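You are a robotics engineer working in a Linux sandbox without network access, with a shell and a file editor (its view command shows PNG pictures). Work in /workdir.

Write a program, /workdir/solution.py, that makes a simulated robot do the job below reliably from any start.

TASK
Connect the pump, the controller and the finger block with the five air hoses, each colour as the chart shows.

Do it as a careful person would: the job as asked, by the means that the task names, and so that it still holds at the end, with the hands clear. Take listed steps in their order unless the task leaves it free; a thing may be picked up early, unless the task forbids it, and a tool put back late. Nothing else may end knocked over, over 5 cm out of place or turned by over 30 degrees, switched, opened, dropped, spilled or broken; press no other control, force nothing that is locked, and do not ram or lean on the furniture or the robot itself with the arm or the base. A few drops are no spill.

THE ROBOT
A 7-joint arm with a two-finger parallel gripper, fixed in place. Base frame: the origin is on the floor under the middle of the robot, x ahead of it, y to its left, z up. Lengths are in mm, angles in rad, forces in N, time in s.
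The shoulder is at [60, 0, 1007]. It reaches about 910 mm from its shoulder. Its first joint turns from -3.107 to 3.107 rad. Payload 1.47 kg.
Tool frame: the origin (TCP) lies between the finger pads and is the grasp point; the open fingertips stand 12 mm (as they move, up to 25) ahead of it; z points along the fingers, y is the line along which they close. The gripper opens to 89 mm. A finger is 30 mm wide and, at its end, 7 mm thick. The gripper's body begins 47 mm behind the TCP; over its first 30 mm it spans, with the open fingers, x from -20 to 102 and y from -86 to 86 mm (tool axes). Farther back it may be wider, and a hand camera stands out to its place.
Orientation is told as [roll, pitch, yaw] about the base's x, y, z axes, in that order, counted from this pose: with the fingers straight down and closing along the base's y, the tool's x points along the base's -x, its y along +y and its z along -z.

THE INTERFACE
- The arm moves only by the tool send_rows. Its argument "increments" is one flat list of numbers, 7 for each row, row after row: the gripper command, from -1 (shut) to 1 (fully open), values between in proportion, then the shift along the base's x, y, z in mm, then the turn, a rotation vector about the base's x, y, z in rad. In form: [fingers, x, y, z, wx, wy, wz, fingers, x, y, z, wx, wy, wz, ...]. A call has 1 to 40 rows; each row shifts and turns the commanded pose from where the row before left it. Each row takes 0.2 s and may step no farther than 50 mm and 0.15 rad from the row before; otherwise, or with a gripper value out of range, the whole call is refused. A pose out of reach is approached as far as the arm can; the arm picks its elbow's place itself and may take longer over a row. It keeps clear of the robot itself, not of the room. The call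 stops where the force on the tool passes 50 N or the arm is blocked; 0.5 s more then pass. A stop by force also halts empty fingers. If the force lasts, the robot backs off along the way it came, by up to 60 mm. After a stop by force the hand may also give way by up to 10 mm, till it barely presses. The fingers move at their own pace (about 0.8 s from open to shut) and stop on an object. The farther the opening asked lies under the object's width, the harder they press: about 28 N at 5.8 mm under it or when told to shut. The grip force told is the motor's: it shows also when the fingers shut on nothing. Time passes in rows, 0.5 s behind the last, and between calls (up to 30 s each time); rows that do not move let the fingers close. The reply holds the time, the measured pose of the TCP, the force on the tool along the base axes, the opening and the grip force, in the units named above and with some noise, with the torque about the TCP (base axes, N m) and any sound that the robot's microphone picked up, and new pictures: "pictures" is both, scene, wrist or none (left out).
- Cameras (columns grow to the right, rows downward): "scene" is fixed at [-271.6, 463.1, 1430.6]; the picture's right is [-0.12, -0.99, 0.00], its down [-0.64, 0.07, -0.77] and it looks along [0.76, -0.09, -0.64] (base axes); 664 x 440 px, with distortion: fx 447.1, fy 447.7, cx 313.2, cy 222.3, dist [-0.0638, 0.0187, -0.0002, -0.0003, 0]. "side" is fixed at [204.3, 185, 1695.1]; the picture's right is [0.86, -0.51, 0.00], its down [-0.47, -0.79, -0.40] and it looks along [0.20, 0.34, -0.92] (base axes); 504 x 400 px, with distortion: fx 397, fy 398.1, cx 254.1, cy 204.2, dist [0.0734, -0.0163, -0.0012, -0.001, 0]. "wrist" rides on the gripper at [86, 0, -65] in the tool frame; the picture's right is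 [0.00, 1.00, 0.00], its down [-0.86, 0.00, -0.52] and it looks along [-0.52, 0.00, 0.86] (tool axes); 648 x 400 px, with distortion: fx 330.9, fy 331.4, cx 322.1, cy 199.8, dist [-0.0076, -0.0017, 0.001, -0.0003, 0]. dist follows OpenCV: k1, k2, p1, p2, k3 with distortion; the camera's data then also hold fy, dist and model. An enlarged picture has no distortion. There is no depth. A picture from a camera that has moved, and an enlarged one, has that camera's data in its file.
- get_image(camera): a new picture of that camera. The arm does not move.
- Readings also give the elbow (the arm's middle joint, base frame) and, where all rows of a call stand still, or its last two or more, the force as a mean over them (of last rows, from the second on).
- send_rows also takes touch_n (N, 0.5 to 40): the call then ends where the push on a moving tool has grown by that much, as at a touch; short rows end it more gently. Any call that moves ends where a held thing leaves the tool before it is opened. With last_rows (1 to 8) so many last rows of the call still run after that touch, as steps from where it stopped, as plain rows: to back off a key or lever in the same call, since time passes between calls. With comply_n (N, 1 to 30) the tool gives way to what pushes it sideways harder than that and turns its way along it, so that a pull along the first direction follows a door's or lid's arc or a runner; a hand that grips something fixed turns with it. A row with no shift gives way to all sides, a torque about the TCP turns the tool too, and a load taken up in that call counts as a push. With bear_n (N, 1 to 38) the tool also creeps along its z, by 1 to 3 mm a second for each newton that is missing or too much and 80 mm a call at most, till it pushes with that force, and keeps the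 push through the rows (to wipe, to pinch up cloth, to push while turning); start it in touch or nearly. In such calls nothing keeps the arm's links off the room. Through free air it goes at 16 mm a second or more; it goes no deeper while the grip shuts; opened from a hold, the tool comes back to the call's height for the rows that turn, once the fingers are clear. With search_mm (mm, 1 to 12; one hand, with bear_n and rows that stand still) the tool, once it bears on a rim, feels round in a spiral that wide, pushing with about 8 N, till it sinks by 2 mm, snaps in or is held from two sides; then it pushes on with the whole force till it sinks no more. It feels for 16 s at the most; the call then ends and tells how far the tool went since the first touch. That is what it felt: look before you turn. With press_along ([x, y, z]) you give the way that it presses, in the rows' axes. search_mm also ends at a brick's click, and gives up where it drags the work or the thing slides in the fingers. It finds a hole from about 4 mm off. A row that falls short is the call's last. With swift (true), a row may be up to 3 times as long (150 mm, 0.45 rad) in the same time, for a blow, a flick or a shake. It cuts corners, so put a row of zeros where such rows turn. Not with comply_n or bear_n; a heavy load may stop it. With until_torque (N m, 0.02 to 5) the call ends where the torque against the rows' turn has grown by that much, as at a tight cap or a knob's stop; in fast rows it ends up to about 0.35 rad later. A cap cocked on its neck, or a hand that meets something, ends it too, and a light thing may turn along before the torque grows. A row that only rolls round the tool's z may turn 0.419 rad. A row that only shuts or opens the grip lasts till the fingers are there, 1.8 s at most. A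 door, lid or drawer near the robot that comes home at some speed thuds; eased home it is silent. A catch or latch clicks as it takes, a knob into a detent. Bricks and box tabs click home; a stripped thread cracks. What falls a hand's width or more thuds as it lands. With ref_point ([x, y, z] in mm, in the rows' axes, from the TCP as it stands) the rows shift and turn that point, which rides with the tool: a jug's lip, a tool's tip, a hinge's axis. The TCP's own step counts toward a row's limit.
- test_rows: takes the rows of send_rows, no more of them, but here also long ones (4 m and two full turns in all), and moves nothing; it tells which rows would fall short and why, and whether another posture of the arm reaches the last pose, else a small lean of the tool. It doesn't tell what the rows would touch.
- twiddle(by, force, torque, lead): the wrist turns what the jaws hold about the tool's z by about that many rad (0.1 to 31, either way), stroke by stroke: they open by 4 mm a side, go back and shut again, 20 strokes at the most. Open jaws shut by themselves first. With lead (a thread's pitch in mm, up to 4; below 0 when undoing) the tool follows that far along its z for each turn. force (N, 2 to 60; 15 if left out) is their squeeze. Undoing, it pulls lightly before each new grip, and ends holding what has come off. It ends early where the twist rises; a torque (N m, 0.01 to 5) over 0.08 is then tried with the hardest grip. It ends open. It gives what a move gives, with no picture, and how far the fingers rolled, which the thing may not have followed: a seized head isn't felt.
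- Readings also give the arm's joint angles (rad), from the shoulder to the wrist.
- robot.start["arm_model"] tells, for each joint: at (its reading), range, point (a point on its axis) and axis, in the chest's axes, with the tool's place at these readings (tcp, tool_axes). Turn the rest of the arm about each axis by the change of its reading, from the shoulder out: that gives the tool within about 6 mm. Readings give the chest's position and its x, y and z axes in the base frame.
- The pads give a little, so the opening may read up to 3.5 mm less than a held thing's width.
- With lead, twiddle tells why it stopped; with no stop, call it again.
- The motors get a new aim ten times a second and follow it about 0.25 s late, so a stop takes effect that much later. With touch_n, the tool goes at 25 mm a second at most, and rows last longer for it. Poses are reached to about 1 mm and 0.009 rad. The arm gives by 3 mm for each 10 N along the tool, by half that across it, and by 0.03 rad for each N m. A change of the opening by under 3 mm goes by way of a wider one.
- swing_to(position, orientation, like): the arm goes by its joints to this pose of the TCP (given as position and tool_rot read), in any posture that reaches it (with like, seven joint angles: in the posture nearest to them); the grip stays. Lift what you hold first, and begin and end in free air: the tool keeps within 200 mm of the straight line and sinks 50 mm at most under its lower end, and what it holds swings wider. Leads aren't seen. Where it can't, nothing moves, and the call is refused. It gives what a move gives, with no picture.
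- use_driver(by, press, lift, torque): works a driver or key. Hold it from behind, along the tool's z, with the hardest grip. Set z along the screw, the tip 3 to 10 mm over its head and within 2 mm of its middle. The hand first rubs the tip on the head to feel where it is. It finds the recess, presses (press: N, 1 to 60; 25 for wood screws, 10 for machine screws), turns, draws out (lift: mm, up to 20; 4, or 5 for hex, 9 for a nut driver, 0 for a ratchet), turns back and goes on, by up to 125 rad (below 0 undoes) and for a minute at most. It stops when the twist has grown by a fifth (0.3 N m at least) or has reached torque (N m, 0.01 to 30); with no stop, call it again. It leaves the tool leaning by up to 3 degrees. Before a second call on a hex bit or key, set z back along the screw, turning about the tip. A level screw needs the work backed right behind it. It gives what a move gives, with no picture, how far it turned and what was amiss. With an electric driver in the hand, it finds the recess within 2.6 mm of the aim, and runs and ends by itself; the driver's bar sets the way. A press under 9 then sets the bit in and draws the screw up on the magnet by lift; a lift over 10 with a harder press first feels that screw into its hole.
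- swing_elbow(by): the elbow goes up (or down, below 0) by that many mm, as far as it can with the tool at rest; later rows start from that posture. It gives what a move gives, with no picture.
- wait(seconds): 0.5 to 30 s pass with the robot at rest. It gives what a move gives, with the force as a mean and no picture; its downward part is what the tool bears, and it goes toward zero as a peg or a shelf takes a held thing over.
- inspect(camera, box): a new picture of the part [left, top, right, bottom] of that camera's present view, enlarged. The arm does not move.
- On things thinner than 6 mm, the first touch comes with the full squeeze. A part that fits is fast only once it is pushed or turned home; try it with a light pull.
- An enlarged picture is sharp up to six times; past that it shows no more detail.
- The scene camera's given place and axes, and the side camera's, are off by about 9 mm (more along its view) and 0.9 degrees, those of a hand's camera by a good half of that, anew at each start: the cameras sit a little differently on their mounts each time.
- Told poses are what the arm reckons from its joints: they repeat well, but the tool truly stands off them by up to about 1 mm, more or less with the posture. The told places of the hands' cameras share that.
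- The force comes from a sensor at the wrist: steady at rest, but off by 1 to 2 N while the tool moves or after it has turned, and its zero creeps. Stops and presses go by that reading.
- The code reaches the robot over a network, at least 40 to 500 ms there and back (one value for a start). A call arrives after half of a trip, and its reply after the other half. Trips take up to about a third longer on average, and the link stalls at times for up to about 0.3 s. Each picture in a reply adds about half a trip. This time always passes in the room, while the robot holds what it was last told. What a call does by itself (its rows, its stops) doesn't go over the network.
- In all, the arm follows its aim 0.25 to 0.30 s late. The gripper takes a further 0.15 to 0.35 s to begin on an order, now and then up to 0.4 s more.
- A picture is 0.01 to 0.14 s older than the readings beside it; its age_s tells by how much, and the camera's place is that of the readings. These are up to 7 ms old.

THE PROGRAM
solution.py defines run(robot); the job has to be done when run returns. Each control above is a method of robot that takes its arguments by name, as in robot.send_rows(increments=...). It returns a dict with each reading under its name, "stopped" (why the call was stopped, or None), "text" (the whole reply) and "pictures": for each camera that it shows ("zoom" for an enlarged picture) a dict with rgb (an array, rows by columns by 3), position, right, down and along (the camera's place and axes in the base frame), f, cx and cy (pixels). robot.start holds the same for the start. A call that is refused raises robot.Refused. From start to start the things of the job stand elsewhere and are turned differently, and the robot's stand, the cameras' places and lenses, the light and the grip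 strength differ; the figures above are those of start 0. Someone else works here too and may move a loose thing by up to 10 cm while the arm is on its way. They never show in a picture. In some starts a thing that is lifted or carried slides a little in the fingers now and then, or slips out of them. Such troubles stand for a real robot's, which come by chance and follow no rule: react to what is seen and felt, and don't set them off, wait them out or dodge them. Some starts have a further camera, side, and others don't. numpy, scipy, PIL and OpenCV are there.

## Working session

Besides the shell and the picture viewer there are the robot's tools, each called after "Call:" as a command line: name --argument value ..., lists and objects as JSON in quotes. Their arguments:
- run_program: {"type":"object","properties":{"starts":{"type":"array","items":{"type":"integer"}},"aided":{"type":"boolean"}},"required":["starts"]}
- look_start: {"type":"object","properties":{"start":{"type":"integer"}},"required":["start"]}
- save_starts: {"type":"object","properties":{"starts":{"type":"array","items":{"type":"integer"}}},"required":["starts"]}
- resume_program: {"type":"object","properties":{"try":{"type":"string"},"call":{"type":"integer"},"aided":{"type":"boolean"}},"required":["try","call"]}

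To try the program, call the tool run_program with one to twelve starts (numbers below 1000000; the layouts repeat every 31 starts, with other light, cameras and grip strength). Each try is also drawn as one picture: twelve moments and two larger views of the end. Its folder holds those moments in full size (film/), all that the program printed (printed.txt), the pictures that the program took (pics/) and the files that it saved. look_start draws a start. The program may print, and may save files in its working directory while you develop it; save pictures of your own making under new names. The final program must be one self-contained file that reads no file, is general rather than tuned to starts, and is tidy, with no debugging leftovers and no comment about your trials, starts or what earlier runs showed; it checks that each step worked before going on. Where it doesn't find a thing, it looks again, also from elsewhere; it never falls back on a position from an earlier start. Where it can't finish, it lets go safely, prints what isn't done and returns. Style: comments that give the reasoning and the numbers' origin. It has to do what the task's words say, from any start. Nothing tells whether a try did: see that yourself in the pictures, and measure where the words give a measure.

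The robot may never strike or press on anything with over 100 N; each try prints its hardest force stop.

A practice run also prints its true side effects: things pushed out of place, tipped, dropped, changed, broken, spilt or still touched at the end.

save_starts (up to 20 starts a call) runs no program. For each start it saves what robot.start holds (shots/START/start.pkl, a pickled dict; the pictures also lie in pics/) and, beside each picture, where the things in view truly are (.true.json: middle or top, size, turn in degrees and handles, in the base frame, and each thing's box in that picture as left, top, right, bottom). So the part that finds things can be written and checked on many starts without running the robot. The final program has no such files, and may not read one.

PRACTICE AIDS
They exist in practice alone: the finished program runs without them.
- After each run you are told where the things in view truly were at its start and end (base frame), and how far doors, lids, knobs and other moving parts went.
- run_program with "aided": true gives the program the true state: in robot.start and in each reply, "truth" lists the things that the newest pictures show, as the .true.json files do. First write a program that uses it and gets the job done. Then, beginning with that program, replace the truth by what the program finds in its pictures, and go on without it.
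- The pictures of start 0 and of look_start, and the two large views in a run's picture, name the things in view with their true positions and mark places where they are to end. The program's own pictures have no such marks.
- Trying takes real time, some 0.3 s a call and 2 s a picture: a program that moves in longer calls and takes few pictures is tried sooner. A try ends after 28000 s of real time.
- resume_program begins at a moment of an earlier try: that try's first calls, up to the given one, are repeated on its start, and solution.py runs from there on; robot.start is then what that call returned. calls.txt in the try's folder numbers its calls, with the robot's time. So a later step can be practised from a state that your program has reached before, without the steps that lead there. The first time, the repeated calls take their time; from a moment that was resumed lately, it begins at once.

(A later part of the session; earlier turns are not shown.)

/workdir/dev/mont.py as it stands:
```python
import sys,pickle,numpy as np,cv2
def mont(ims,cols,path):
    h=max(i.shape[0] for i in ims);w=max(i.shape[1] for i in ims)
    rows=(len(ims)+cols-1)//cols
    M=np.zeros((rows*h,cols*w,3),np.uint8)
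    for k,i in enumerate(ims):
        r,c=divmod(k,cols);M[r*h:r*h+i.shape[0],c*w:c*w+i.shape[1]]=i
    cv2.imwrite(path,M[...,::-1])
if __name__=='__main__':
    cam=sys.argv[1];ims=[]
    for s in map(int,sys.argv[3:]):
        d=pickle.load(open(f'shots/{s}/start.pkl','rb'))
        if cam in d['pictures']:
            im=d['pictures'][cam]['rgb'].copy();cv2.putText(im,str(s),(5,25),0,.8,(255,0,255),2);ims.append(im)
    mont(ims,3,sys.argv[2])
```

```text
   [-0.2 -0.   0.4] [-0.    -0.    -0.002] [-0.237 -0.78   0.038  2.723  0.394  0.38   2.683] [-0.2  -0.78 -0.    2.73  0.33  0.37  2.73] None 47.0 8.3
[7, 5, 7, 6, 6, 0] [576.08073731 221.25620542 739.88421297] 5.8450322010684865e-05 [-3.62164992e+00 -5.20032416e+00 -1.00877493e+01  8.53944961e-03
  1.14225323e-02  2.81306190e-03] 0.17581618314427816
   [-0.5 -0.8 -0. ] [0.    0.001 0.003] [-0.48   0.082  0.007  1.998 -0.077  1.248  2.803] [-0.47  0.08 -0.    2.   -0.08  1.25  2.8 ] None 50.1 3.3
   [-0.5 -0.4  0.1] [0.002 0.001 0.003] [-1.068 -0.148  0.951  2.185  0.119  1.244  3.06 ] None None 52.8 2.5
   [-0.1  0.5 -0.1] [ 0.003 -0.004  0.002] [-0.077  0.     0.415  2.096  0.089  1.234 -2.74 ] [ 0.34 -0.    0.    2.1   0.09  1.23 -2.74] None 62.0 9.3
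   [-0.3  0.2 -0.1] [-0.002  0.    -0.004] [-0.059 -0.005  0.424  2.33   0.005  0.815 -2.684] [ 0.36 -0.    0.    2.33  0.    0.82 -2.68] None 66.8 3.9
real 67.9450352191925

start 57: the program ran to its end; ended at 42 s after 17 calls; force stops 0; side effects: none; picture: runs/008_start57/film.png
truly, at the start (base frame, mm): red air hose middle [214.0, 482.0, 746.0]; red hose plug middle [327.0, 539.0, 747.0], turned 124.0 degrees; red hose plug middle [351.0, 504.0, 748.0], turned 95.0 degrees; yellow air hose middle [289.0, 484.0, 744.0]; yellow hose plug middle [309.0, 623.0, 746.0], turned -18.0 degrees; yellow hose plug middle [366.0, 598.0, 746.0], turned -21.0 degrees; blue air hose middle [499.0, 221.0, 743.0]; blue hose plug middle [577.0, 335.0, 746.0], turned -44.0 degrees; blue hose plug middle [610.0, 302.0, 746.0], turned -44.0 degrees; green air hose middle [302.0, 388.0, 744.0]; green hose plug middle [392.0, 477.0, 747.0], turned -58.0 degrees; green hose plug middle [419.0, 470.0, 746.0], turned -49.0 degrees; white air hose middle [464.0, 324.0, 743.0]; white hose plug middle [544.0, 435.0, 746.0], turned -45.0 degrees; white hose plug middle [576.0, 403.0, 746.0], turned -45.0 degrees; finger core middle [10.0, 724.0, 767.0], turned -45.0 degrees
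truly, at the end (base frame, mm): red air hose middle [214.0, 482.0, 746.0]; red hose plug middle [327.0, 539.0, 747.0], turned 124.0 degrees; red hose plug middle [351.0, 504.0, 748.0], turned 95.0 degrees; yellow air hose middle [289.0, 484.0, 744.0]; yellow hose plug middle [309.0, 623.0, 746.0], turned -18.0 degrees; yellow hose plug middle [366.0, 598.0, 746.0], turned -21.0 degrees; blue air hose middle [499.0, 221.0, 743.0]; blue hose plug middle [577.0, 335.0, 746.0], turned -44.0 degrees; blue hose plug middle [610.0, 302.0, 746.0], turned -44.0 degrees; green air hose middle [302.0, 388.0, 744.0]; green hose plug middle [392.0, 477.0, 747.0], turned -58.0 degrees; green hose plug middle [419.0, 470.0, 746.0], turned -49.0 degrees; white air hose middle [464.0, 324.0, 743.0]; white hose plug middle [544.0, 435.0, 746.0], turned -45.0 degrees; white hose plug middle [576.0, 403.0, 746.0], turned -45.0 degrees; vent riser middle [91.0, 798.0, 775.0], turned -45.0 degrees
   [ 0.3 -0.6  0.6] [0.003 0.003 0.001] [ 1.438 -0.417 -0.574  2.217 -0.271  1.196 -2.794] [ 0.76 -0.34  0.    2.22 -0.01  1.16 -3.01] None 2.7 3.7
0.7853981633974483 10 (array([313.59651974, 701.27992519, 738.23756879]), 0.7983959136371329)
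   [-0.2  0.3 -0.4] [0.002 0.002 0.001] [ 1.147  0.25   0.047  1.925 -0.199  0.702 -2.611] [ 1.19  0.25  0.    1.93 -0.18  0.7  -2.63] None 5.9 4.6
   [-0.6 -0.4 -0.1] [-0.002 -0.003 -0.002] [ 1.115  0.581  0.024  1.51  -0.012  1.047 -2.251] [ 1.13  0.59  0.    1.5  -0.    1.05 -2.26] None 8.2 3.9
   [ 0.2 -0.2  0.2] [0.005 0.004 0.002] [ 0.005  0.649  1.002  1.737 -0.298  0.979 -2.793] [ 0.    0.65  1.    1.74 -0.29  0.98 -2.8 ] None 11.9 4.5
   [-0.4  0.3 -0.1] [-0.002 -0.001 -0.003] [ 0.     0.661  0.81   1.609 -0.536  1.051 -2.889] [-0.11  0.76  1.    1.59 -0.7   1.12 -2.8 ] None 14.0 3.2
   [-0.2  0.   0.3] [-0.001 -0.003 -0.003] [ 0.733  0.119  0.024  2.199 -0.415  0.442 -2.395] [ 0.76  0.12  0.    2.2  -0.42  0.44 -2.39] None 17.3 4.6
   [-0.6 -0.5  0.4] [-0.    -0.003  0.006] [ 0.826 -0.227 -0.016  2.327 -0.264  0.202 -2.84 ] [ 0.81 -0.23  0.    2.33 -0.24  0.2  -2.86] None 19.6 3.9
[7, 5, 7, 5, 6, 0] [319.7557494  704.00254981 739.61465741] 0.7862991395013426 [ 1.48717383 -0.67397262  1.10429844 -0.00669388 -0.00542336  0.01041561] 0.1284696575301325
   [ 0.2  0.5 -0. ] [-0.     0.004 -0.004] [ 1.028  0.602 -0.637  1.377  0.298  1.464  2.838] [ 1.    0.59 -0.6   1.37  0.28  1.47  2.85] None 28.2 8.8
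   [-0.1  0.1  0.2] [0.002 0.003 0.004] [ 0.559  0.515  0.431  1.445 -0.157  1.421 -2.826] [ 0.58  0.51  0.4   1.45 -0.14  1.42 -2.84] None 36.7 8.4
   [-0.2 -0.1 -0.2] [ 0.001 -0.001 -0.002] [ 1.138  0.67   0.052  1.154  0.063  1.496 -2.658] [ 1.17  0.67  0.    1.15  0.09  1.5  -2.67] None 39.6 3.5
   [-0.2  0.2 -0. ] [-0.002 -0.001  0.   ] [ 1.168  0.586  0.035  1.497 -0.021  1.058 -2.62 ] [ 1.2   0.59  0.    1.5  -0.    1.06 -2.63] None 41.6 2.7
real 52.14661002159119

start 58: the program ran to its end; ended at 53 s after 16 calls; force stops 0; side effects: none; picture: runs/008_start58/film.png
truly, at the start (base frame, mm): red air hose middle [326.0, 344.0, 743.0]; red hose plug middle [416.0, 447.0, 746.0], turned -51.0 degrees; red hose plug middle [445.0, 411.0, 746.0], turned -51.0 degrees; yellow air hose middle [208.0, 362.0, 743.0]; yellow hose plug middle [309.0, 456.0, 746.0], turned -57.0 degrees; yellow hose plug middle [334.0, 417.0, 746.0], turned -57.0 degrees; blue air hose middle [456.0, 143.0, 744.0]; blue hose plug middle [583.0, 181.0, 747.0], turned -86.0 degrees; blue hose plug middle [593.0, 162.0, 746.0], turned -73.0 degrees; green air hose middle [413.0, 253.0, 743.0]; green hose plug middle [464.0, 380.0, 746.0], turned -31.0 degrees; green hose plug middle [504.0, 356.0, 746.0], turned -31.0 degrees; white air hose middle [487.0, 207.0, 744.0]; white hose plug middle [590.0, 301.0, 746.0], turned -56.0 degrees; white hose plug middle [612.0, 260.0, 746.0], turned -56.0 degrees; finger core middle [81.0, 583.0, 767.0], turned -45.0 degrees
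truly, at the end (base frame, mm): red air hose middle [326.0, 344.0, 743.0]; red hose plug middle [416.0, 447.0, 746.0], turned -51.0 degrees; red hose plug middle [445.0, 411.0, 746.0], turned -51.0 degrees; yellow air hose middle [208.0, 362.0, 743.0]; yellow hose plug middle [309.0, 456.0, 746.0], turned -57.0 degrees; yellow hose plug middle [334.0, 417.0, 746.0], turned -57.0 degrees; blue air hose middle [456.0, 143.0, 744.0]; blue hose plug middle [583.0, 181.0, 747.0], turned -86.0 degrees; blue hose plug middle [593.0, 162.0, 746.0], turned -73.0 degrees; green air hose middle [413.0, 253.0, 743.0]; green hose plug middle [464.0, 380.0, 746.0], turned -31.0 degrees; green hose plug middle [504.0, 356.0, 746.0], turned -31.0 degrees; white air hose middle [487.0, 207.0, 744.0]; white hose plug middle [590.0, 301.0, 746.0], turned -56.0 degrees; white hose plug middle [612.0, 260.0, 746.0], turned -56.0 degrees; vent riser middle [161.0, 656.0, 775.0], turned -45.0 degrees
   [ 0.1 -0.  -0.2] [0.001 0.002 0.002] [ 0.998 -0.351 -0.206  2.225 -0.096  1.162 -2.941] [ 0.76 -0.34  0.    2.22 -0.01  1.16 -3.01] None 1.9 2.6
0.7853981633974483 10 (array([400.15191894, 567.46986368, 737.83209639]), 0.778970574282766)
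   [ 0.2  0.5 -0.5] [-0.001 -0.002  0.001] [ 1.061  0.014 -0.143  2.234 -0.068  0.599 -2.95 ] [ 0.92  0.01  0.    2.24 -0.07  0.6  -2.95] None 4.3 3.2
   [-0.3  0.7 -0.2] [0.003 0.004 0.002] [ 1.031  0.36  -0.155  1.857  0.063  0.929 -2.519] [ 0.89  0.36  0.    1.86  0.    0.93 -2.48] None 6.7 3.0
   [-0.   0.1 -0.1] [-0.002  0.002 -0.002] [ 0.546  0.342 -0.016  1.819  0.351  1.051  2.806] [ 0.53  0.34 -0.    1.82  0.34  1.05  2.81] None 15.3 8.4
   [ 0.4 -0.   0.1] [-0.002 -0.003  0.002] [ 0.489  0.525 -0.157  1.606  0.119  0.974  2.754] [ 0.36  0.52 -0.    1.61  0.02  0.97  2.82] None 17.5 2.7
   [ 0.1  0.  -0.1] [-0.005  0.003  0.001] [ 0.188  0.08   0.255  2.281 -0.201  0.337 -2.857] [ 0.24  0.08  0.2   2.28 -0.19  0.34 -2.86] None 26.4 9.4
   [ 0.4  0.2 -0.3] [ 0.001 -0.003  0.001] [ 0.497 -0.297  0.04   2.361  0.578  0.283  2.464] [ 0.54 -0.3  -0.    2.36  0.55  0.27  2.48] None 35.0 8.2
[7, 6, 7, 6, 6, 0] [391.51766826 563.39774606 739.57553925] 0.783776976588485 [ 2.23393299e+00 -5.81282477e+00 -5.82851454e+00 -1.02855649e-03
 -1.28273579e-03 -2.96821605e-03] 0.09235332032119459
   [-0.1 -0.8 -0.8] [ 0.001 -0.004 -0.003] [ 0.312  0.536  0.007  1.367 -0.077  1.433  2.791] [ 0.32  0.53 -0.    1.37 -0.07  1.43  2.79] None 38.0 3.0
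   [-0.2 -0.3 -0. ] [-0.002  0.002  0.003] [ 1.286  0.422 -0.801  1.681  0.269  1.367  2.88 ] [ 1.28  0.43 -0.8   1.67  0.27  1.37  2.88] None 41.5 4.1
   [-0.1 -0.3 -0.2] [ 0.002  0.003 -0.001] [ 0.735  0.328  0.255  1.682 -0.026  1.332 -2.833] [ 0.78  0.33  0.2   1.68 -0.01  1.33 -2.85] None 50.2 8.1
   [-0.3  0.1  0.2] [-0.003 -0.003 -0.   ] [ 0.733  0.297  0.253  1.951 -0.089  0.904 -2.794] [ 0.97  0.29  0.    1.95  0.    0.9  -2.86] None 52.5 2.4
real 55.57305908203125

start 59: the program ran to its end; ended at 57 s after 17 calls; force stops 0; side effects: none; picture: runs/008_start59/film.png
truly, at the start (base frame, mm): red air hose middle [192.0, 457.0, 747.0]; red hose plug middle [328.0, 492.0, 747.0], turned -81.0 degrees; red hose plug middle [325.0, 431.0, 747.0], turned -92.0 degrees; yellow air hose middle [186.0, 410.0, 745.0]; yellow hose plug middle [230.0, 541.0, 746.0], turned -23.0 degrees; yellow hose plug middle [284.0, 507.0, 747.0], turned -43.0 degrees; blue air hose middle [552.0, 150.0, 743.0]; blue hose plug middle [604.0, 278.0, 746.0], turned -32.0 degrees; blue hose plug middle [643.0, 254.0, 746.0], turned -32.0 degrees; green air hose middle [275.0, 390.0, 743.0]; green hose plug middle [402.0, 439.0, 746.0], turned -75.0 degrees; green hose plug middle [412.0, 395.0, 746.0], turned -79.0 degrees; white air hose middle [402.0, 233.0, 743.0]; white hose plug middle [449.0, 362.0, 746.0], turned -29.0 degrees; white hose plug middle [489.0, 340.0, 746.0], turned -29.0 degrees
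truly, at the end (base frame, mm): red air hose middle [192.0, 457.0, 747.0]; red hose plug middle [328.0, 492.0, 747.0], turned -81.0 degrees; red hose plug middle [325.0, 431.0, 747.0], turned -92.0 degrees; yellow air hose middle [186.0, 410.0, 745.0]; yellow hose plug middle [230.0, 541.0, 746.0], turned -23.0 degrees; yellow hose plug middle [284.0, 507.0, 747.0], turned -43.0 degrees; blue air hose middle [552.0, 150.0, 743.0]; blue hose plug middle [604.0, 278.0, 746.0], turned -32.0 degrees; blue hose plug middle [643.0, 254.0, 746.0], turned -32.0 degrees; green air hose middle [275.0, 390.0, 743.0]; green hose plug middle [402.0, 439.0, 746.0], turned -75.0 degrees; green hose plug middle [412.0, 395.0, 746.0], turned -79.0 degrees; white air hose middle [402.0, 233.0, 743.0]; white hose plug middle [449.0, 362.0, 746.0], turned -29.0 degrees; white hose plug middle [489.0, 340.0, 746.0], turned -29.0 degrees; vent riser middle [91.0, 727.0, 775.0], turned -45.0 degrees
   [-0.4 -0.1  0.1] [0.002 0.    0.001] [ 0.763 -0.344 -0.005  2.227 -0.016  1.161 -3.012] [ 0.76 -0.34  0.    2.23 -0.01  1.16 -3.01] None 3.7 5.1
0.7853981633974483 9 (array([319.77838879, 637.01551547, 735.56307964]), 0.787344676855048)
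   [-0.1  0.1 -0.4] [ 0.004 -0.004  0.   ] [ 0.901  0.077  0.232  2.161 -0.195  0.635 -2.658] [ 1.13  0.07  0.    2.17 -0.17  0.63 -2.67] None 6.6 3.3
   [0.3 0.6 0. ] [ 0.002  0.    -0.002] [ 0.909  0.408  0.19   1.794 -0.094  0.948 -2.239] [ 1.08  0.4   0.    1.8  -0.    0.94 -2.3 ] None 9.1 3.6
   [-0.1  0.3 -0.3] [-0.005 -0.002  0.   ] [ 1.211  0.319 -0.534  1.918  0.555  1.016  2.84 ] [ 1.27  0.33 -0.6   1.91  0.58  1.03  2.83] None 17.8 8.7
   [-0.  -0.4 -0. ] [ 0.    -0.004  0.003] [ 1.117  0.489 -0.679  1.792  0.386  0.944  2.735] [ 0.88  0.42 -0.4   1.8   0.22  0.91  2.84] None 20.2 3.1
   [ 0.3 -0.  -0.1] [-0.001 -0.002 -0.001] [ 6.860e-01 -2.000e-03 -4.400e-02  2.367e+00 -3.650e-01  3.680e-01
 -2.522e+00] [ 0.64 -0.    0.    2.37 -0.37  0.37 -2.51] None 29.0 10.1
   [-0.  -0.2 -0. ] [-0.003 -0.003 -0.003] [ 0.951 -0.389 -0.237  2.473 -0.246  0.202 -2.971] None None 31.7 3.9
[7, 5, 7, 5, 6, 0] [321.10974456 634.9817225  740.4598352 ] 0.7863963628845646 [-3.82680813e+00 -4.32311531e-01 -2.90478442e+00 -7.91213262e-03
  3.19131197e-03  1.08781155e-03] 0.12580973495741432
   [ 0.1 -0.2 -0.1] [-0.002 -0.    -0.004] [ 0.792  0.419 -0.394  1.574  0.106  1.372  2.833] [ 0.8   0.42 -0.4   1.57  0.11  1.37  2.84] None 41.0 10.3
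   [-0.1 -0.2  0.1] [ 0.001 -0.001  0.   ] [ 0.141  0.391  0.777  1.707 -0.232  1.356 -2.848] [ 0.12  0.4   0.8   1.71 -0.24  1.36 -2.84] None 50.1 10.1
   [-0.4 -0.1 -0.2] [0.001 0.002 0.002] [ 1.086  0.407  0.047  1.559  0.066  1.358 -2.716] [ 1.12  0.41  0.    1.55  0.09  1.36 -2.73] None 53.8 4.5
   [-0.1 -0.1  0.5] [ 0.     0.    -0.002] [ 1.107  0.372  0.045  1.827 -0.021  0.944 -2.67 ] [ 1.15  0.37  0.    1.83 -0.    0.94 -2.68] None 56.2 3.6
real 66.78752303123474

start 60: the program ran to its end; ended at 40 s after 16 calls; force stops 0; side effects: none; picture: runs/008_start60/film.png
truly, at the start (base frame, mm): red air hose middle [179.0, 416.0, 744.0]; red hose plug middle [270.0, 517.0, 746.0], turned -50.0 degrees; red hose plug middle [300.0, 482.0, 746.0], turned -56.0 degrees; yellow air hose middle [116.0, 355.0, 747.0]; yellow hose plug middle [118.0, 499.0, 747.0], turned -4.0 degrees; yellow hose plug middle [188.0, 470.0, 747.0], turned -23.0 degrees; blue air hose middle [362.0, 211.0, 743.0]; blue hose plug middle [470.0, 297.0, 746.0], turned -61.0 degrees; blue hose plug middle [492.0, 257.0, 746.0], turned -61.0 degrees; green air hose middle [259.0, 324.0, 744.0]; green hose plug middle [323.0, 450.0, 746.0], turned -34.0 degrees; green hose plug middle [360.0, 413.0, 747.0], turned -37.0 degrees; white air hose middle [256.0, 365.0, 748.0]; white hose plug middle [395.0, 375.0, 746.0], turned -92.0 degrees; white hose plug middle [382.0, 310.0, 746.0], turned -104.0 degrees; hose chart middle [553.0, 615.0, 956.0], turned -47.0 degrees
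truly, at the end (base frame, mm): red air hose middle [179.0, 416.0, 744.0]; red hose plug middle [270.0, 517.0, 746.0], turned -50.0 degrees; red hose plug middle [300.0, 482.0, 746.0], turned -56.0 degrees; yellow air hose middle [116.0, 355.0, 747.0]; yellow hose plug middle [118.0, 499.0, 747.0], turned -4.0 degrees; yellow hose plug middle [188.0, 470.0, 747.0], turned -23.0 degrees; blue air hose middle [362.0, 211.0, 743.0]; blue hose plug middle [470.0, 297.0, 746.0], turned -61.0 degrees; blue hose plug middle [492.0, 257.0, 746.0], turned -61.0 degrees; green air hose middle [259.0, 324.0, 744.0]; green hose plug middle [323.0, 450.0, 746.0], turned -34.0 degrees; green hose plug middle [360.0, 413.0, 747.0], turned -37.0 degrees; white air hose middle [256.0, 365.0, 748.0]; white hose plug middle [395.0, 375.0, 746.0], turned -92.0 degrees; white hose plug middle [382.0, 310.0, 746.0], turned -104.0 degrees; vent riser middle [20.0, 727.0, 775.0], turned -45.0 degrees
   [-0.1 -0.2 -0.1] [ 0.002 -0.002  0.   ] [ 0.824 -0.339 -0.058  2.22  -0.035  1.162 -2.995] [ 0.76 -0.34  0.    2.22 -0.01  1.16 -3.01] None 1.9 3.6
0.7853981633974483 10 (array([247.44556563, 635.06235611, 737.90579639]), 0.7831380577185415)
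   [-0.5  0.1  0.2] [-0.003  0.     0.001] [ 0.988 -0.016  0.284  2.255 -0.227  0.646 -2.487] [ 1.27 -0.01  0.    2.25 -0.23  0.65 -2.49] None 4.4 4.1
   [ 0.2  0.  -0.1] [ 0.004 -0.002 -0.003] [ 0.963  0.312  0.25   1.932 -0.096  0.911 -2.115] [ 1.2   0.3   0.    1.94 -0.    0.9  -2.18] None 6.6 3.3
   [0.3 0.4 0.2] [ 0.003 -0.002 -0.003] [-0.469  0.518  1.405  2.149 -0.29   0.855 -2.747] [-0.47  0.5   1.4   2.16 -0.26  0.84 -2.76] None 10.5 5.3
   [0.3 0.  0.3] [0.002 0.    0.003] [-0.473  0.468  1.173  2.047 -0.548  0.925 -2.834] [-0.49  0.49  1.2   2.05 -0.58  0.93 -2.82] None 12.5 2.8
   [ 0.1  0.1 -0.2] [-0.002  0.001 -0.003] [ 0.735 -0.187  0.012  2.546 -0.456  0.401 -2.34 ] [ 0.75 -0.19  0.    2.54 -0.46  0.41 -2.34] None 16.2 5.3
   [-0.1 -0.1 -0. ] [ 0.002 -0.002  0.   ] [ 0.937 -0.588 -0.11   2.601 -0.426  0.304 -2.705] [ 0.83 -0.59  0.    2.61 -0.27  0.28 -2.82] None 18.4 3.1
[7, 5, 7, 5, 6, 0] [249.10942634 633.99776758 739.75866009] 0.785284727664772 [-1.34448035e+00  6.20180248e-01 -8.65888660e-01 -3.21654323e-03
 -1.49020373e-03 -1.22565963e-03] 0.0919893699782052
   [ 0.   0.1 -0.1] [-0.003  0.001 -0.003] [ 1.203  0.234 -0.728  1.871  0.12   1.29   2.883] [ 1.27  0.25 -0.8   1.87  0.14  1.3   2.87] None 26.8 10.0
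   [ 0.2 -0.   0.3] [-0.004  0.     0.002] [ 0.4    0.161  0.531  1.925 -0.031  1.271 -2.882] [ 0.34  0.17  0.6   1.92 -0.05  1.27 -2.87] None 35.3 8.0
   [-0.1  0.1  0.2] [-0.002  0.002 -0.003] [ 1.234  0.312  0.007  1.696  0.105  1.302 -2.625] [ 1.24  0.31  0.    1.69  0.11  1.31 -2.63] None 38.3 3.9
   [-0.5  0.1  0. ] [ 0.001 -0.002 -0.001] [ 1.262e+00  2.970e-01  9.000e-03  1.937e+00 -2.000e-03  9.090e-01
 -2.557e+00] [ 1.27  0.3   0.    1.94 -0.    0.91 -2.56] None 40.3 2.8
real 52.72791910171509
```

```bash
cd /workdir; ls; ls dev dev/src runs; cat dev/src/a_base.py
```

```text
dev
pics
runs
shots
solution.py
start0
dev:
__pycache__
kin.py
lay.py
lib.py
m.py
mont.py
rb.py
src
t1.py
t2.py
t3.py
t4.py
v

dev/src:
a_base.py
b_ports.py
z_survey.py

runs:
003_start0
004_start3
005_start0
006_start0
007_start35
007_start52
008_start37
008_start39
008_start43
008_start48
008_start49
008_start53
008_start57
008_start58
008_start59
008_start60
import itertools

import cv2
import numpy as np
from scipy.optimize import least_squares
from scipy.spatial.transform import Rotation

UP = np.array([0.0, 0.0, 1.0])

# The three boxes are screwed down side by side, with their ports in one row.
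# Distances along the row, from the pump's AIR port, triangulated from pictures.
PORT_NAMES = ["AIR", "VAC", "P", "V", "1", "2", "3", "A", "B", "C"]
PORT_U = np.array([0.0, 44, 139, 181, 231, 273, 315, 405, 447, 489])
PORT_H = 45.0          # height of the ports over the bench
BOX_H = 90.0           # height of the boxes
FULL_OPEN = 88.8


class GiveUp(Exception):
    """The job cannot go on."""


# ---------------------------------------------------------------- geometry

def unit(v):
    return v / np.linalg.norm(v, axis=-1, keepdims=True)


def heading_vector(heading, rise=0.0):
    return np.array([np.cos(heading) * np.cos(rise), np.sin(heading) * np.cos(rise), np.sin(rise)])


def wrap(angle):
    return (angle + np.pi) % (2 * np.pi) - np.pi


def tool_axes(roll, pitch, yaw):
    return Rotation.from_euler("xyz", [roll, pitch, yaw]).as_matrix() @ np.diag([-1.0, 1, -1])


def turn_between(start, end):
    return Rotation.from_matrix(end @ start.T).as_rotvec()


class View:
    """A picture with its camera's place and axes (columns: right, down, along)."""

    def __init__(self, picture):
        self.rgb = np.asarray(picture["rgb"])
        self.place = np.array(picture["position"], float)
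        told = np.array([picture[k] for k in ("right", "down", "along")], float).T
        self.axes = Rotation.from_matrix(told).as_matrix()
        self.focal = np.array([picture["f"], picture.get("fy", picture["f"])], float)
        self.centre = np.array([picture["cx"], picture["cy"]], float)
        self.dist = np.array(picture.get("dist", np.zeros(5)), float)

    def changed(self, place, axes):
        view = View.__new__(View)
        view.__dict__.update(self.__dict__, place=place, axes=axes)
        return view

    def remounted(self, error):
        """Correct for the camera's seat on its mount: a shift and a turn in its own axes."""
        return self.changed(self.place + self.axes @ error[:3],
                            self.axes @ Rotation.from_rotvec(error[3:]).as_matrix())

    def seen_from(self, origin, axes):
        """The same view, told in another frame."""
        return self.changed(axes.T @ (self.place - origin), axes.T @ self.axes)

    def project(self, points):
        local = (np.asarray(points) - self.place) @ self.axes
        depth = np.maximum(local[..., 2], 1.0)
        x, y = np.clip(local[..., 0] / depth, -2, 2), np.clip(local[..., 1] / depth, -2, 2)
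        k1, k2, p1, p2, k3 = self.dist
        r2 = x * x + y * y
        radial = 1 + r2 * (k1 + r2 * (k2 + r2 * k3))
        bent = np.stack([x * radial + 2 * p1 * x * y + p2 * (r2 + 2 * x * x),
                         y * radial + 2 * p2 * x * y + p1 * (r2 + 2 * y * y)], -1)
        return bent * self.focal + self.centre

    def rays(self, pixels):
        matrix = np.array([[self.focal[0], 0, self.centre[0]], [0, self.focal[1], self.centre[1]], [0, 0, 1]])
        flat = cv2.undistortPoints(np.array(pixels, float).reshape(-1, 1, 2), matrix, self.dist)[:, 0]
        return unit(np.c_[flat, np.ones(len(flat))] @ self.axes.T)

    def on_level(self, pixels, height):
        rays = self.rays(pixels)
        return self.place + rays * (height - self.place[2]) / np.minimum(rays[:, 2:], -1e-3)

    def sample(self, image, points, outside=0.0):
        """Values of an image of this view's size where the points show."""
        pixels = self.project(points).astype(np.float32)
        shape = pixels.shape[:-1]
        flat = pixels.reshape(-1, 2)
        width = 1024    # remap takes fewer than 32768 rows and columns
        padded = np.resize(flat, (-(-len(flat) // width) * width, 2)).reshape(-1, width, 2)
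        values = cv2.remap(image, padded, None, cv2.INTER_LINEAR,
                           borderMode=cv2.BORDER_CONSTANT, borderValue=[outside] * 4)
        return values.reshape(-1, *image.shape[2:])[:len(flat)].reshape(*shape, *image.shape[2:])


# ---------------------------------------------------------------- the arm

class Kinematics:
    """The arm's joints, to choose postures that keep clear of the joint limits."""

    def __init__(self, start):
        model = start["arm_model"]
        chest, self.chest_axes = np.array(start["chest position"]), np.array(start["chest axes"]).T
        self.at, self.range = np.array(model["at"]), np.array(model["range"])
        self.points = chest + np.array(model["point"]) @ self.chest_axes.T
        self.axes = unit(np.array(model["axis"]) @ self.chest_axes.T)
        self.tcp, self.tool = np.array(start["position"]), tool_axes(*start["tool_rot"])

    def forward(self, joints):
        """The tool's place and axes, and the Jacobian (decimetres and radians)."""
        turn, shift, points, axes = np.eye(3), np.zeros(3), [], []
        for point, axis, step in zip(self.points, self.axes,
                                     Rotation.from_rotvec(self.axes * (joints - self.at)[:, None]).as_matrix()):
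            points.append(turn @ point + shift)
            axes.append(turn @ axis)
            shift, turn = shift + turn @ (point - step @ point), turn @ step
        tcp = turn @ self.tcp + shift
        return tcp, turn @ self.tool, np.c_[np.cross(axes, tcp - np.array(points)) / 100, axes].T

    def solve(self, place, axes, joints):
        """Joint angles for a pose, with the third joint (the elbow's swing) kept as it is."""
        joints, free = np.array(joints, float), [0, 1, 3, 4, 5, 6]
        for _ in range(40):
            tcp, tool, jacobian = self.forward(joints)
            error = np.r_[(place - tcp) / 100, turn_between(tool, axes)]
            if np.linalg.norm(error) < 2e-3:
                return joints
            j = jacobian[:, free]
            step = np.linalg.solve(j.T @ j + 1e-3 * np.eye(6), j.T @ error)
            joints[free] += step / max(1, np.abs(step).max() / 0.4)
        return None

    def room(self, joints):
        return np.minimum(joints - self.range[:, 0], self.range[:, 1] - joints).min()

    def posture(self, poses, now):
        """Joint angles at the first pose from which all the poses are reached, or None.

        With the camera on the robot's side of the hand, the last joint works near
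        one of its ends (+-175 degrees). Swinging the elbow aside wins up to 45
        degrees, so try both ends with a growing swing and take the mildest.
        """
        best, best_cost = None, np.inf
        offset = poses[0][0] - self.points[0]
        for end in (-1, 1):
            seed = np.array([np.arctan2(offset[1], offset[0]), 0.5, 0, 1.9, 0, 0.7, end * np.pi])
            for swing in np.arange(0, 1.41, 0.2):
                seed[2] = -end * swing
                chain = [seed]
                for place, axes in poses:
                    if chain[-1] is not None:
                        chain.append(self.solve(place, axes, chain[-1]))
                if chain[1] is not None:
                    seed = chain[1].copy()
                if chain[-1] is None:
                    continue
                room = min(self.room(q) for q in chain[1:])
                cost = swing + 12 * max(0.2 - room, 0) + 0.5 * (end * now[6] < 0) + 0.3 * abs(seed[2] - now[2])
                if room > 0.02 and cost < best_cost:
                    best, best_cost = chain[1], cost
        return best


class Arm:
    """Moves to absolute poses in the base frame and keeps the last readings."""

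    def __init__(self, robot):
        self.robot = robot
        self.kinematics = Kinematics(robot.start)
        self.opening = FULL_OPEN
        self.heard = ""
        self.read(robot.start)
        self.aim, self.aim_axes = self.place, self.axes
        hand = View(robot.start["pictures"]["wrist"])
        self.camera = hand.seen_from(self.place, self.axes)    # as told, in the tool frame
        self.mount_error = np.zeros(6)

    def read(self, reply):
        self.reply = reply
        self.place, self.axes = np.array(reply["position"], float), tool_axes(*reply["tool_rot"])
        self.joints = np.array(reply["joint angles"], float)
        self.force = np.array(reply.get("mean force", reply["force"]), float)
        self.width = reply["width"]
        self.heard += " " + str(reply.get("heard", ""))

    def move(self, place=None, axes=None, opening=None, step=45.0, rest=0, via=(), picture=False, **options):
        """Go in straight lines through the poses in via to a pose. True if nothing stopped the arm."""
        if opening is not None:
            self.opening = opening
        grip = float(np.clip(2 * self.opening / FULL_OPEN - 1, -1, 1))
        goal = (self.aim if place is None else np.array(place, float), self.aim_axes if axes is None else axes)
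        rows = []
        for place, axes in (*via, goal):
            change = np.r_[place - self.aim, turn_between(self.aim_axes, axes)]
            count = int(max(np.linalg.norm(change[:3]) / step, np.linalg.norm(change[3:]) / 0.14)) + 1
            rows += [[grip, *(change / count).tolist()]] * count
            self.aim, self.aim_axes = place, axes
        rows += [[grip] + [0.0] * 6] * rest
        for first in range(0, len(rows), 40):
            shown = "wrist" if picture and first + 40 >= len(rows) else "none"
            self.read(self.robot.send_rows(increments=sum(rows[first:first + 40], []), pictures=shown, **options))
            if self.reply["stopped"]:
                self.aim, self.aim_axes = self.place, self.axes
                return False
        return True

    def swing(self, place, axes, joints):
        """Go by the joints to a pose in a given posture. False if the robot refuses."""
        angles = Rotation.from_matrix(axes @ np.diag([-1.0, 1, -1])).as_euler("xyz")
        try:
            self.read(self.robot.swing_to(position=[float(x) for x in place], orientation=angles.tolist(),
                                          like=joints.tolist()))
        except self.robot.Refused:
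            return False
        self.aim, self.aim_axes = (self.place, self.axes) if self.reply["stopped"] else (np.array(place), axes)
        return not self.reply["stopped"]

    def travel(self, pose, onward=(), **options):
        """Go through free air to a pose, in a posture that also reaches the onward poses."""
        joints = self.kinematics.posture([pose, *onward], self.joints)
        if joints is not None and (joints[6] * self.joints[6] < 0 or abs(joints[2] - self.joints[2]) > 0.3):
            self.swing(*pose, joints)
        return self.move(*pose, **options)

    def view(self):
        """The hand camera's picture of the last reply, or a new one."""
        pictures = self.reply.get("pictures") or {}
        if "wrist" not in pictures:
            pictures = self.robot.get_image(camera="wrist")["pictures"]
        return View(pictures["wrist"]).remounted(self.mount_error)

    def zoom(self, point, times):
        """An enlarged picture of the hand camera around a point in the base frame."""
        camera = self.camera.remounted(self.mount_error)
        size = np.array(camera.rgb.shape[1::-1])
        half = size / times / 2
        middle = np.clip(camera.project(self.axes.T @ (point - self.place)), half, size - half)
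        box = [int(round(x)) for x in (*(middle - half), *(middle + half))]
        return View(self.robot.inspect(camera="wrist", box=box)["pictures"]["zoom"]).remounted(self.mount_error)

    def camera_pose(self, eye, yaw, pitch, roll=0.0):
        """The tool's pose that puts the hand camera at eye."""
        axes = tool_axes(roll, pitch, yaw)
        return eye - axes @ self.camera.place, axes
```

```bash
cd /workdir; cat dev/src/b_ports.py; cat dev/src/z_survey.py; cat dev/lay.py; cat dev/m.py; nproc; free -g
```

```text
# ---------------------------------------------------------------- the ports

def find_rings(view):
    """Pixel centres of the ports: light elliptic rings, 18 mm across, round a dark 7.5 mm hole."""
    grey = cv2.GaussianBlur(view.rgb.min(2).astype(np.float32), (0, 0), 0.6)
    found = []
    for level in np.geomspace(18, 200, 14):    # the rings' brightness is unknown
        contours, tree = cv2.findContours((grey > level).astype(np.uint8), cv2.RETR_CCOMP, cv2.CHAIN_APPROX_NONE)
        for outer, (_, _, child, parent) in zip(contours, tree[0] if contours else []):
            if parent >= 0 or child < 0 or tree[0][child][0] >= 0 or len(outer) < 14 or len(contours[child]) < 6:
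                continue
            middle, size, _ = cv2.fitEllipse(outer)
            area = cv2.contourArea(outer)
            elliptic = abs(area - np.pi * size[0] * size[1] / 4) < 0.04 * area
            off_centre = np.hypot(*np.subtract(middle, cv2.fitEllipse(contours[child])[0]))
            # The hole takes 17 % of the area, a little more when blurred; the letter O's takes over 30 %.
            if elliptic and off_centre < 0.08 * min(size) and 0.1 < cv2.contourArea(contours[child]) / area < 0.29:
                found.append(middle)
    rings, found = [], np.array(found).reshape(-1, 2)
    while len(found):
        same = np.hypot(*(found - found[0]).T) < 3
        rings.append(found[same].mean(0))
        found = found[~same]
    return np.array(rings).reshape(-1, 2)


class Bench:
    """A frame on the bench under the AIR port: u along the row of ports, f into the boxes, h up."""

    def __init__(self, origin, heading):
        self.origin, self.heading = np.array(origin, float), float(heading)
        self.axes = Rotation.from_euler("z", heading - np.pi / 2).as_matrix()

    def to_base(self, points):
        return self.origin + np.asarray(points, float) @ self.axes.T

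    def from_base(self, points):
        return (np.asarray(points, float) - self.origin) @ self.axes

    def ports(self):
        return self.to_base(np.c_[PORT_U, np.zeros(10), np.full(10, PORT_H)])


def match_rings(view, rings, points, pixels):
    """Pairs (index of a point, its ring) for the points that show within so many pixels of a ring."""
    if not len(rings):
        return []
    gaps = np.linalg.norm(view.project(points)[:, None] - rings, axis=2)
    return [(i, rings[row.argmin()]) for i, row in enumerate(gaps) if row.min() < pixels]


def find_row(view):
    """The bench frame from one picture, or None.

    Two rings at one height and a known distance apart fix the row. The
    uneven spacing of the ports then tells the right pairing from wrong ones.
    """
    rings = find_rings(view)
    if len(rings) < 6:
        return None
    drops = view.on_level(rings, view.place[2] - 1) - view.place
    best, best_score = None, 5.5
    for (a, b), (i, j) in itertools.product(itertools.permutations(range(len(rings)), 2),
                                            itertools.combinations(range(10), 2)):
        span = drops[b] - drops[a]
        if j - i < 3 or np.cross(span, drops[a])[2] <= 0:    # seen from the front, u runs to the right
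            continue
        depth = (PORT_U[j] - PORT_U[i]) / np.linalg.norm(span)
        if not 100 < depth < 600:
            continue
        bench = Bench(view.place + depth * drops[a] - PORT_U[i] * unit(span) - PORT_H * UP,
                      np.arctan2(span[1], span[0]) + np.pi / 2)
        gaps = np.linalg.norm(view.project(bench.ports())[:, None] - rings, axis=2).min(1)
        score = np.maximum(1 - (gaps / 3) ** 2, 0).sum()
        if score > best_score:
            best, best_score = bench, score
    return best


def adjust(bench, sightings):
    """Fit the bench frame and the camera's seat on its mount to rings seen from several sides."""
    def residuals(x):
        ports = Bench(x[:3], x[3]).ports()
        misses = [(view.remounted(x[4:]).project(ports[i]) - ring) / 0.5
                  for view, pairs in sightings for i, ring in pairs]
        # The mount is told to within about 5 mm and half a degree.
        return np.r_[np.ravel(misses), x[4:7] / 4, x[7:] / 0.008]

    fit = least_squares(residuals, np.r_[bench.origin, bench.heading, np.zeros(6)], loss="soft_l1",
                        x_scale=[1, 1, 1, 0.002, 1, 1, 1, 0.002, 0.002, 0.002])
    return Bench(fit.x[:3], fit.x[3]), fit.x[4:], np.median(np.abs(fit.fun)) * 0.5


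def go(arm, pose, **k):
    q = arm.kinematics.posture([pose], arm.joints)
    import time; t=time.time(); ok = arm.travel(pose, **k)
    print('  ', np.round(arm.place - pose[0], 1), np.round(turn_between(arm.axes, pose[1]), 3), arm.joints, None if q is None else q.round(2), arm.reply['stopped'], arm.reply['time'], round(time.time()-t,1))
    return ok


def run(robot):
    import pickle, time
    t0 = time.time()
    arm = Arm(robot)
    shoulder = arm.kinematics.points[0]
    bench = None
    for az in np.radians([45, 5, 25, 65, 85]):
        eye = shoulder + 310 * heading_vector(az) + 80 * UP
        go(arm, arm.camera_pose(eye, az - 0.15, -0.1), rest=1, picture=True)
        bench = find_row(arm.view())
        print(az, len(find_rings(arm.view())), bench and (bench.origin, bench.heading))
        if bench: break
    if not bench: return
    sightings = []; out = dict(cal=[], sur=[])
    for eye, yaw, pitch, roll in [((100, -230, 230), 0, -.3, 0), ((60, -170, 200), -.55, 0.0, 0), ((250, -190, 220), -.1, 0, .3), ((400, -170, 200), -.1, -.05, 0), ((300, -220, 200), -.45, -.45, 0), ((290, -230, 330), -.05, -.85, 0)]:
        go(arm, arm.camera_pose(bench.to_base(eye), bench.heading + yaw, pitch, roll), rest=2, picture=True)
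        v = arm.view()
        sightings.append((v, match_rings(v, find_rings(v), bench.ports(), 25)))
        out['cal'].append(arm.reply)
    bench, arm.mount_error, rms = adjust(bench, sightings)
    print([len(p) for v, p in sightings], bench.origin, bench.heading, arm.mount_error, rms)
    for u in (430, 245, 60):
        go(arm, arm.camera_pose(bench.to_base((u, -200, 280)), bench.heading - .1, .2), rest=1, picture=True)
        out['sur'].append(arm.reply)
    go(arm, arm.camera_pose(bench.to_base((60, -200, 200)), bench.heading - .1, .0), opening=13, rest=4, picture=True)
    out['fing'] = arm.reply
    out.update(start=robot.start, origin=bench.origin, heading=bench.heading, mount=arm.mount_error)
    pickle.dump(out, open('data.pkl', 'wb'))
    print('real', time.time() - t0)
from lib import *
from mont import mont
np.set_printoptions(precision=1,suppress=True,linewidth=170)
COL={'r':(230,40,40),'y':(220,200,0),'g':(0,170,60),'b':(40,90,255),'w':(255,255,255)}
def plugs(s):
    P={}
    for f in glob.glob(f'/workdir/shots/{s}/pics/*.true.json'):
        for t in json.load(open(f))['things']:
            if 'plug' in t['name']: P[(t['name'],tuple(t['centre']))]=t
    return list(P.values())
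def ang(t):
    return np.radians(t['yaw']+90) if t['yaw']<20 else np.radians(t['yaw']-90)
if __name__=='__main__':
  ims=[]
  for s in range(31):
    P=plugs(s); C=np.array([t['centre'] for t in P]); m=C.mean(0)
    u=np.linalg.svd(C[:,:2]-m[:2])[2][0]; u=u if u[1]<0 else -u; f=np.array([-u[1],u[0]])
    im=np.full((130,620,3),90,np.uint8)
    D=np.linalg.norm(C[:,None]-C,axis=2)+np.eye(10)*999
    dl=[]
    for t in P:
        a=ang(t); d=np.array([np.cos(a),np.sin(a)]); c=np.array(t['centre'][:2])
        T=lambda x:(int(310+(x-m[:2])@u),int(55-(x-m[:2])@f))
        cv2.line(im,T(c-d*22),T(c-d*70),COL[t['name'][0]],4); cv2.line(im,T(c-d*8),T(c+d*6),COL[t['name'][0]],12); cv2.line(im,T(c+d*12),T(c+d*21),(150,100,0),5)
        dl.append(np.degrees(a-np.arctan2(c[1],c[0]-60)))
    cv2.putText(im,str(s),(2,20),0,.7,(255,0,255),2); im[-2:]=0; im[:,-2:]=0; ims.append(im)
    print(s,'dir %.0f'%np.degrees(np.arctan2(f[1],f[0])),'nn',np.sort(D.min(1))[:6].round(),'delta %.0f %.0f'%(min(dl),max(dl)),'tilt',[t['tilt'] for t in P if t['tilt']!=90])
  mont(ims,3,'/workdir/dev/v/a.png')
import sys,cv2,numpy as np
sys.path.insert(0,'/workdir/dev')
from mont import mont
out=sys.argv[1];cols=int(sys.argv[2]);ims=[]
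for f in sys.argv[3:]:
    im=cv2.imread(f)[...,::-1].copy();cv2.putText(im,f.split('/')[-1][:-4],(5,20),0,.6,(255,0,255),2);ims.append(im)
mont(ims,cols,out)
2
               total        used        free      shared  buff/cache   available
Mem:               3           0           3           0           0           3
Swap:              0           0           0
```

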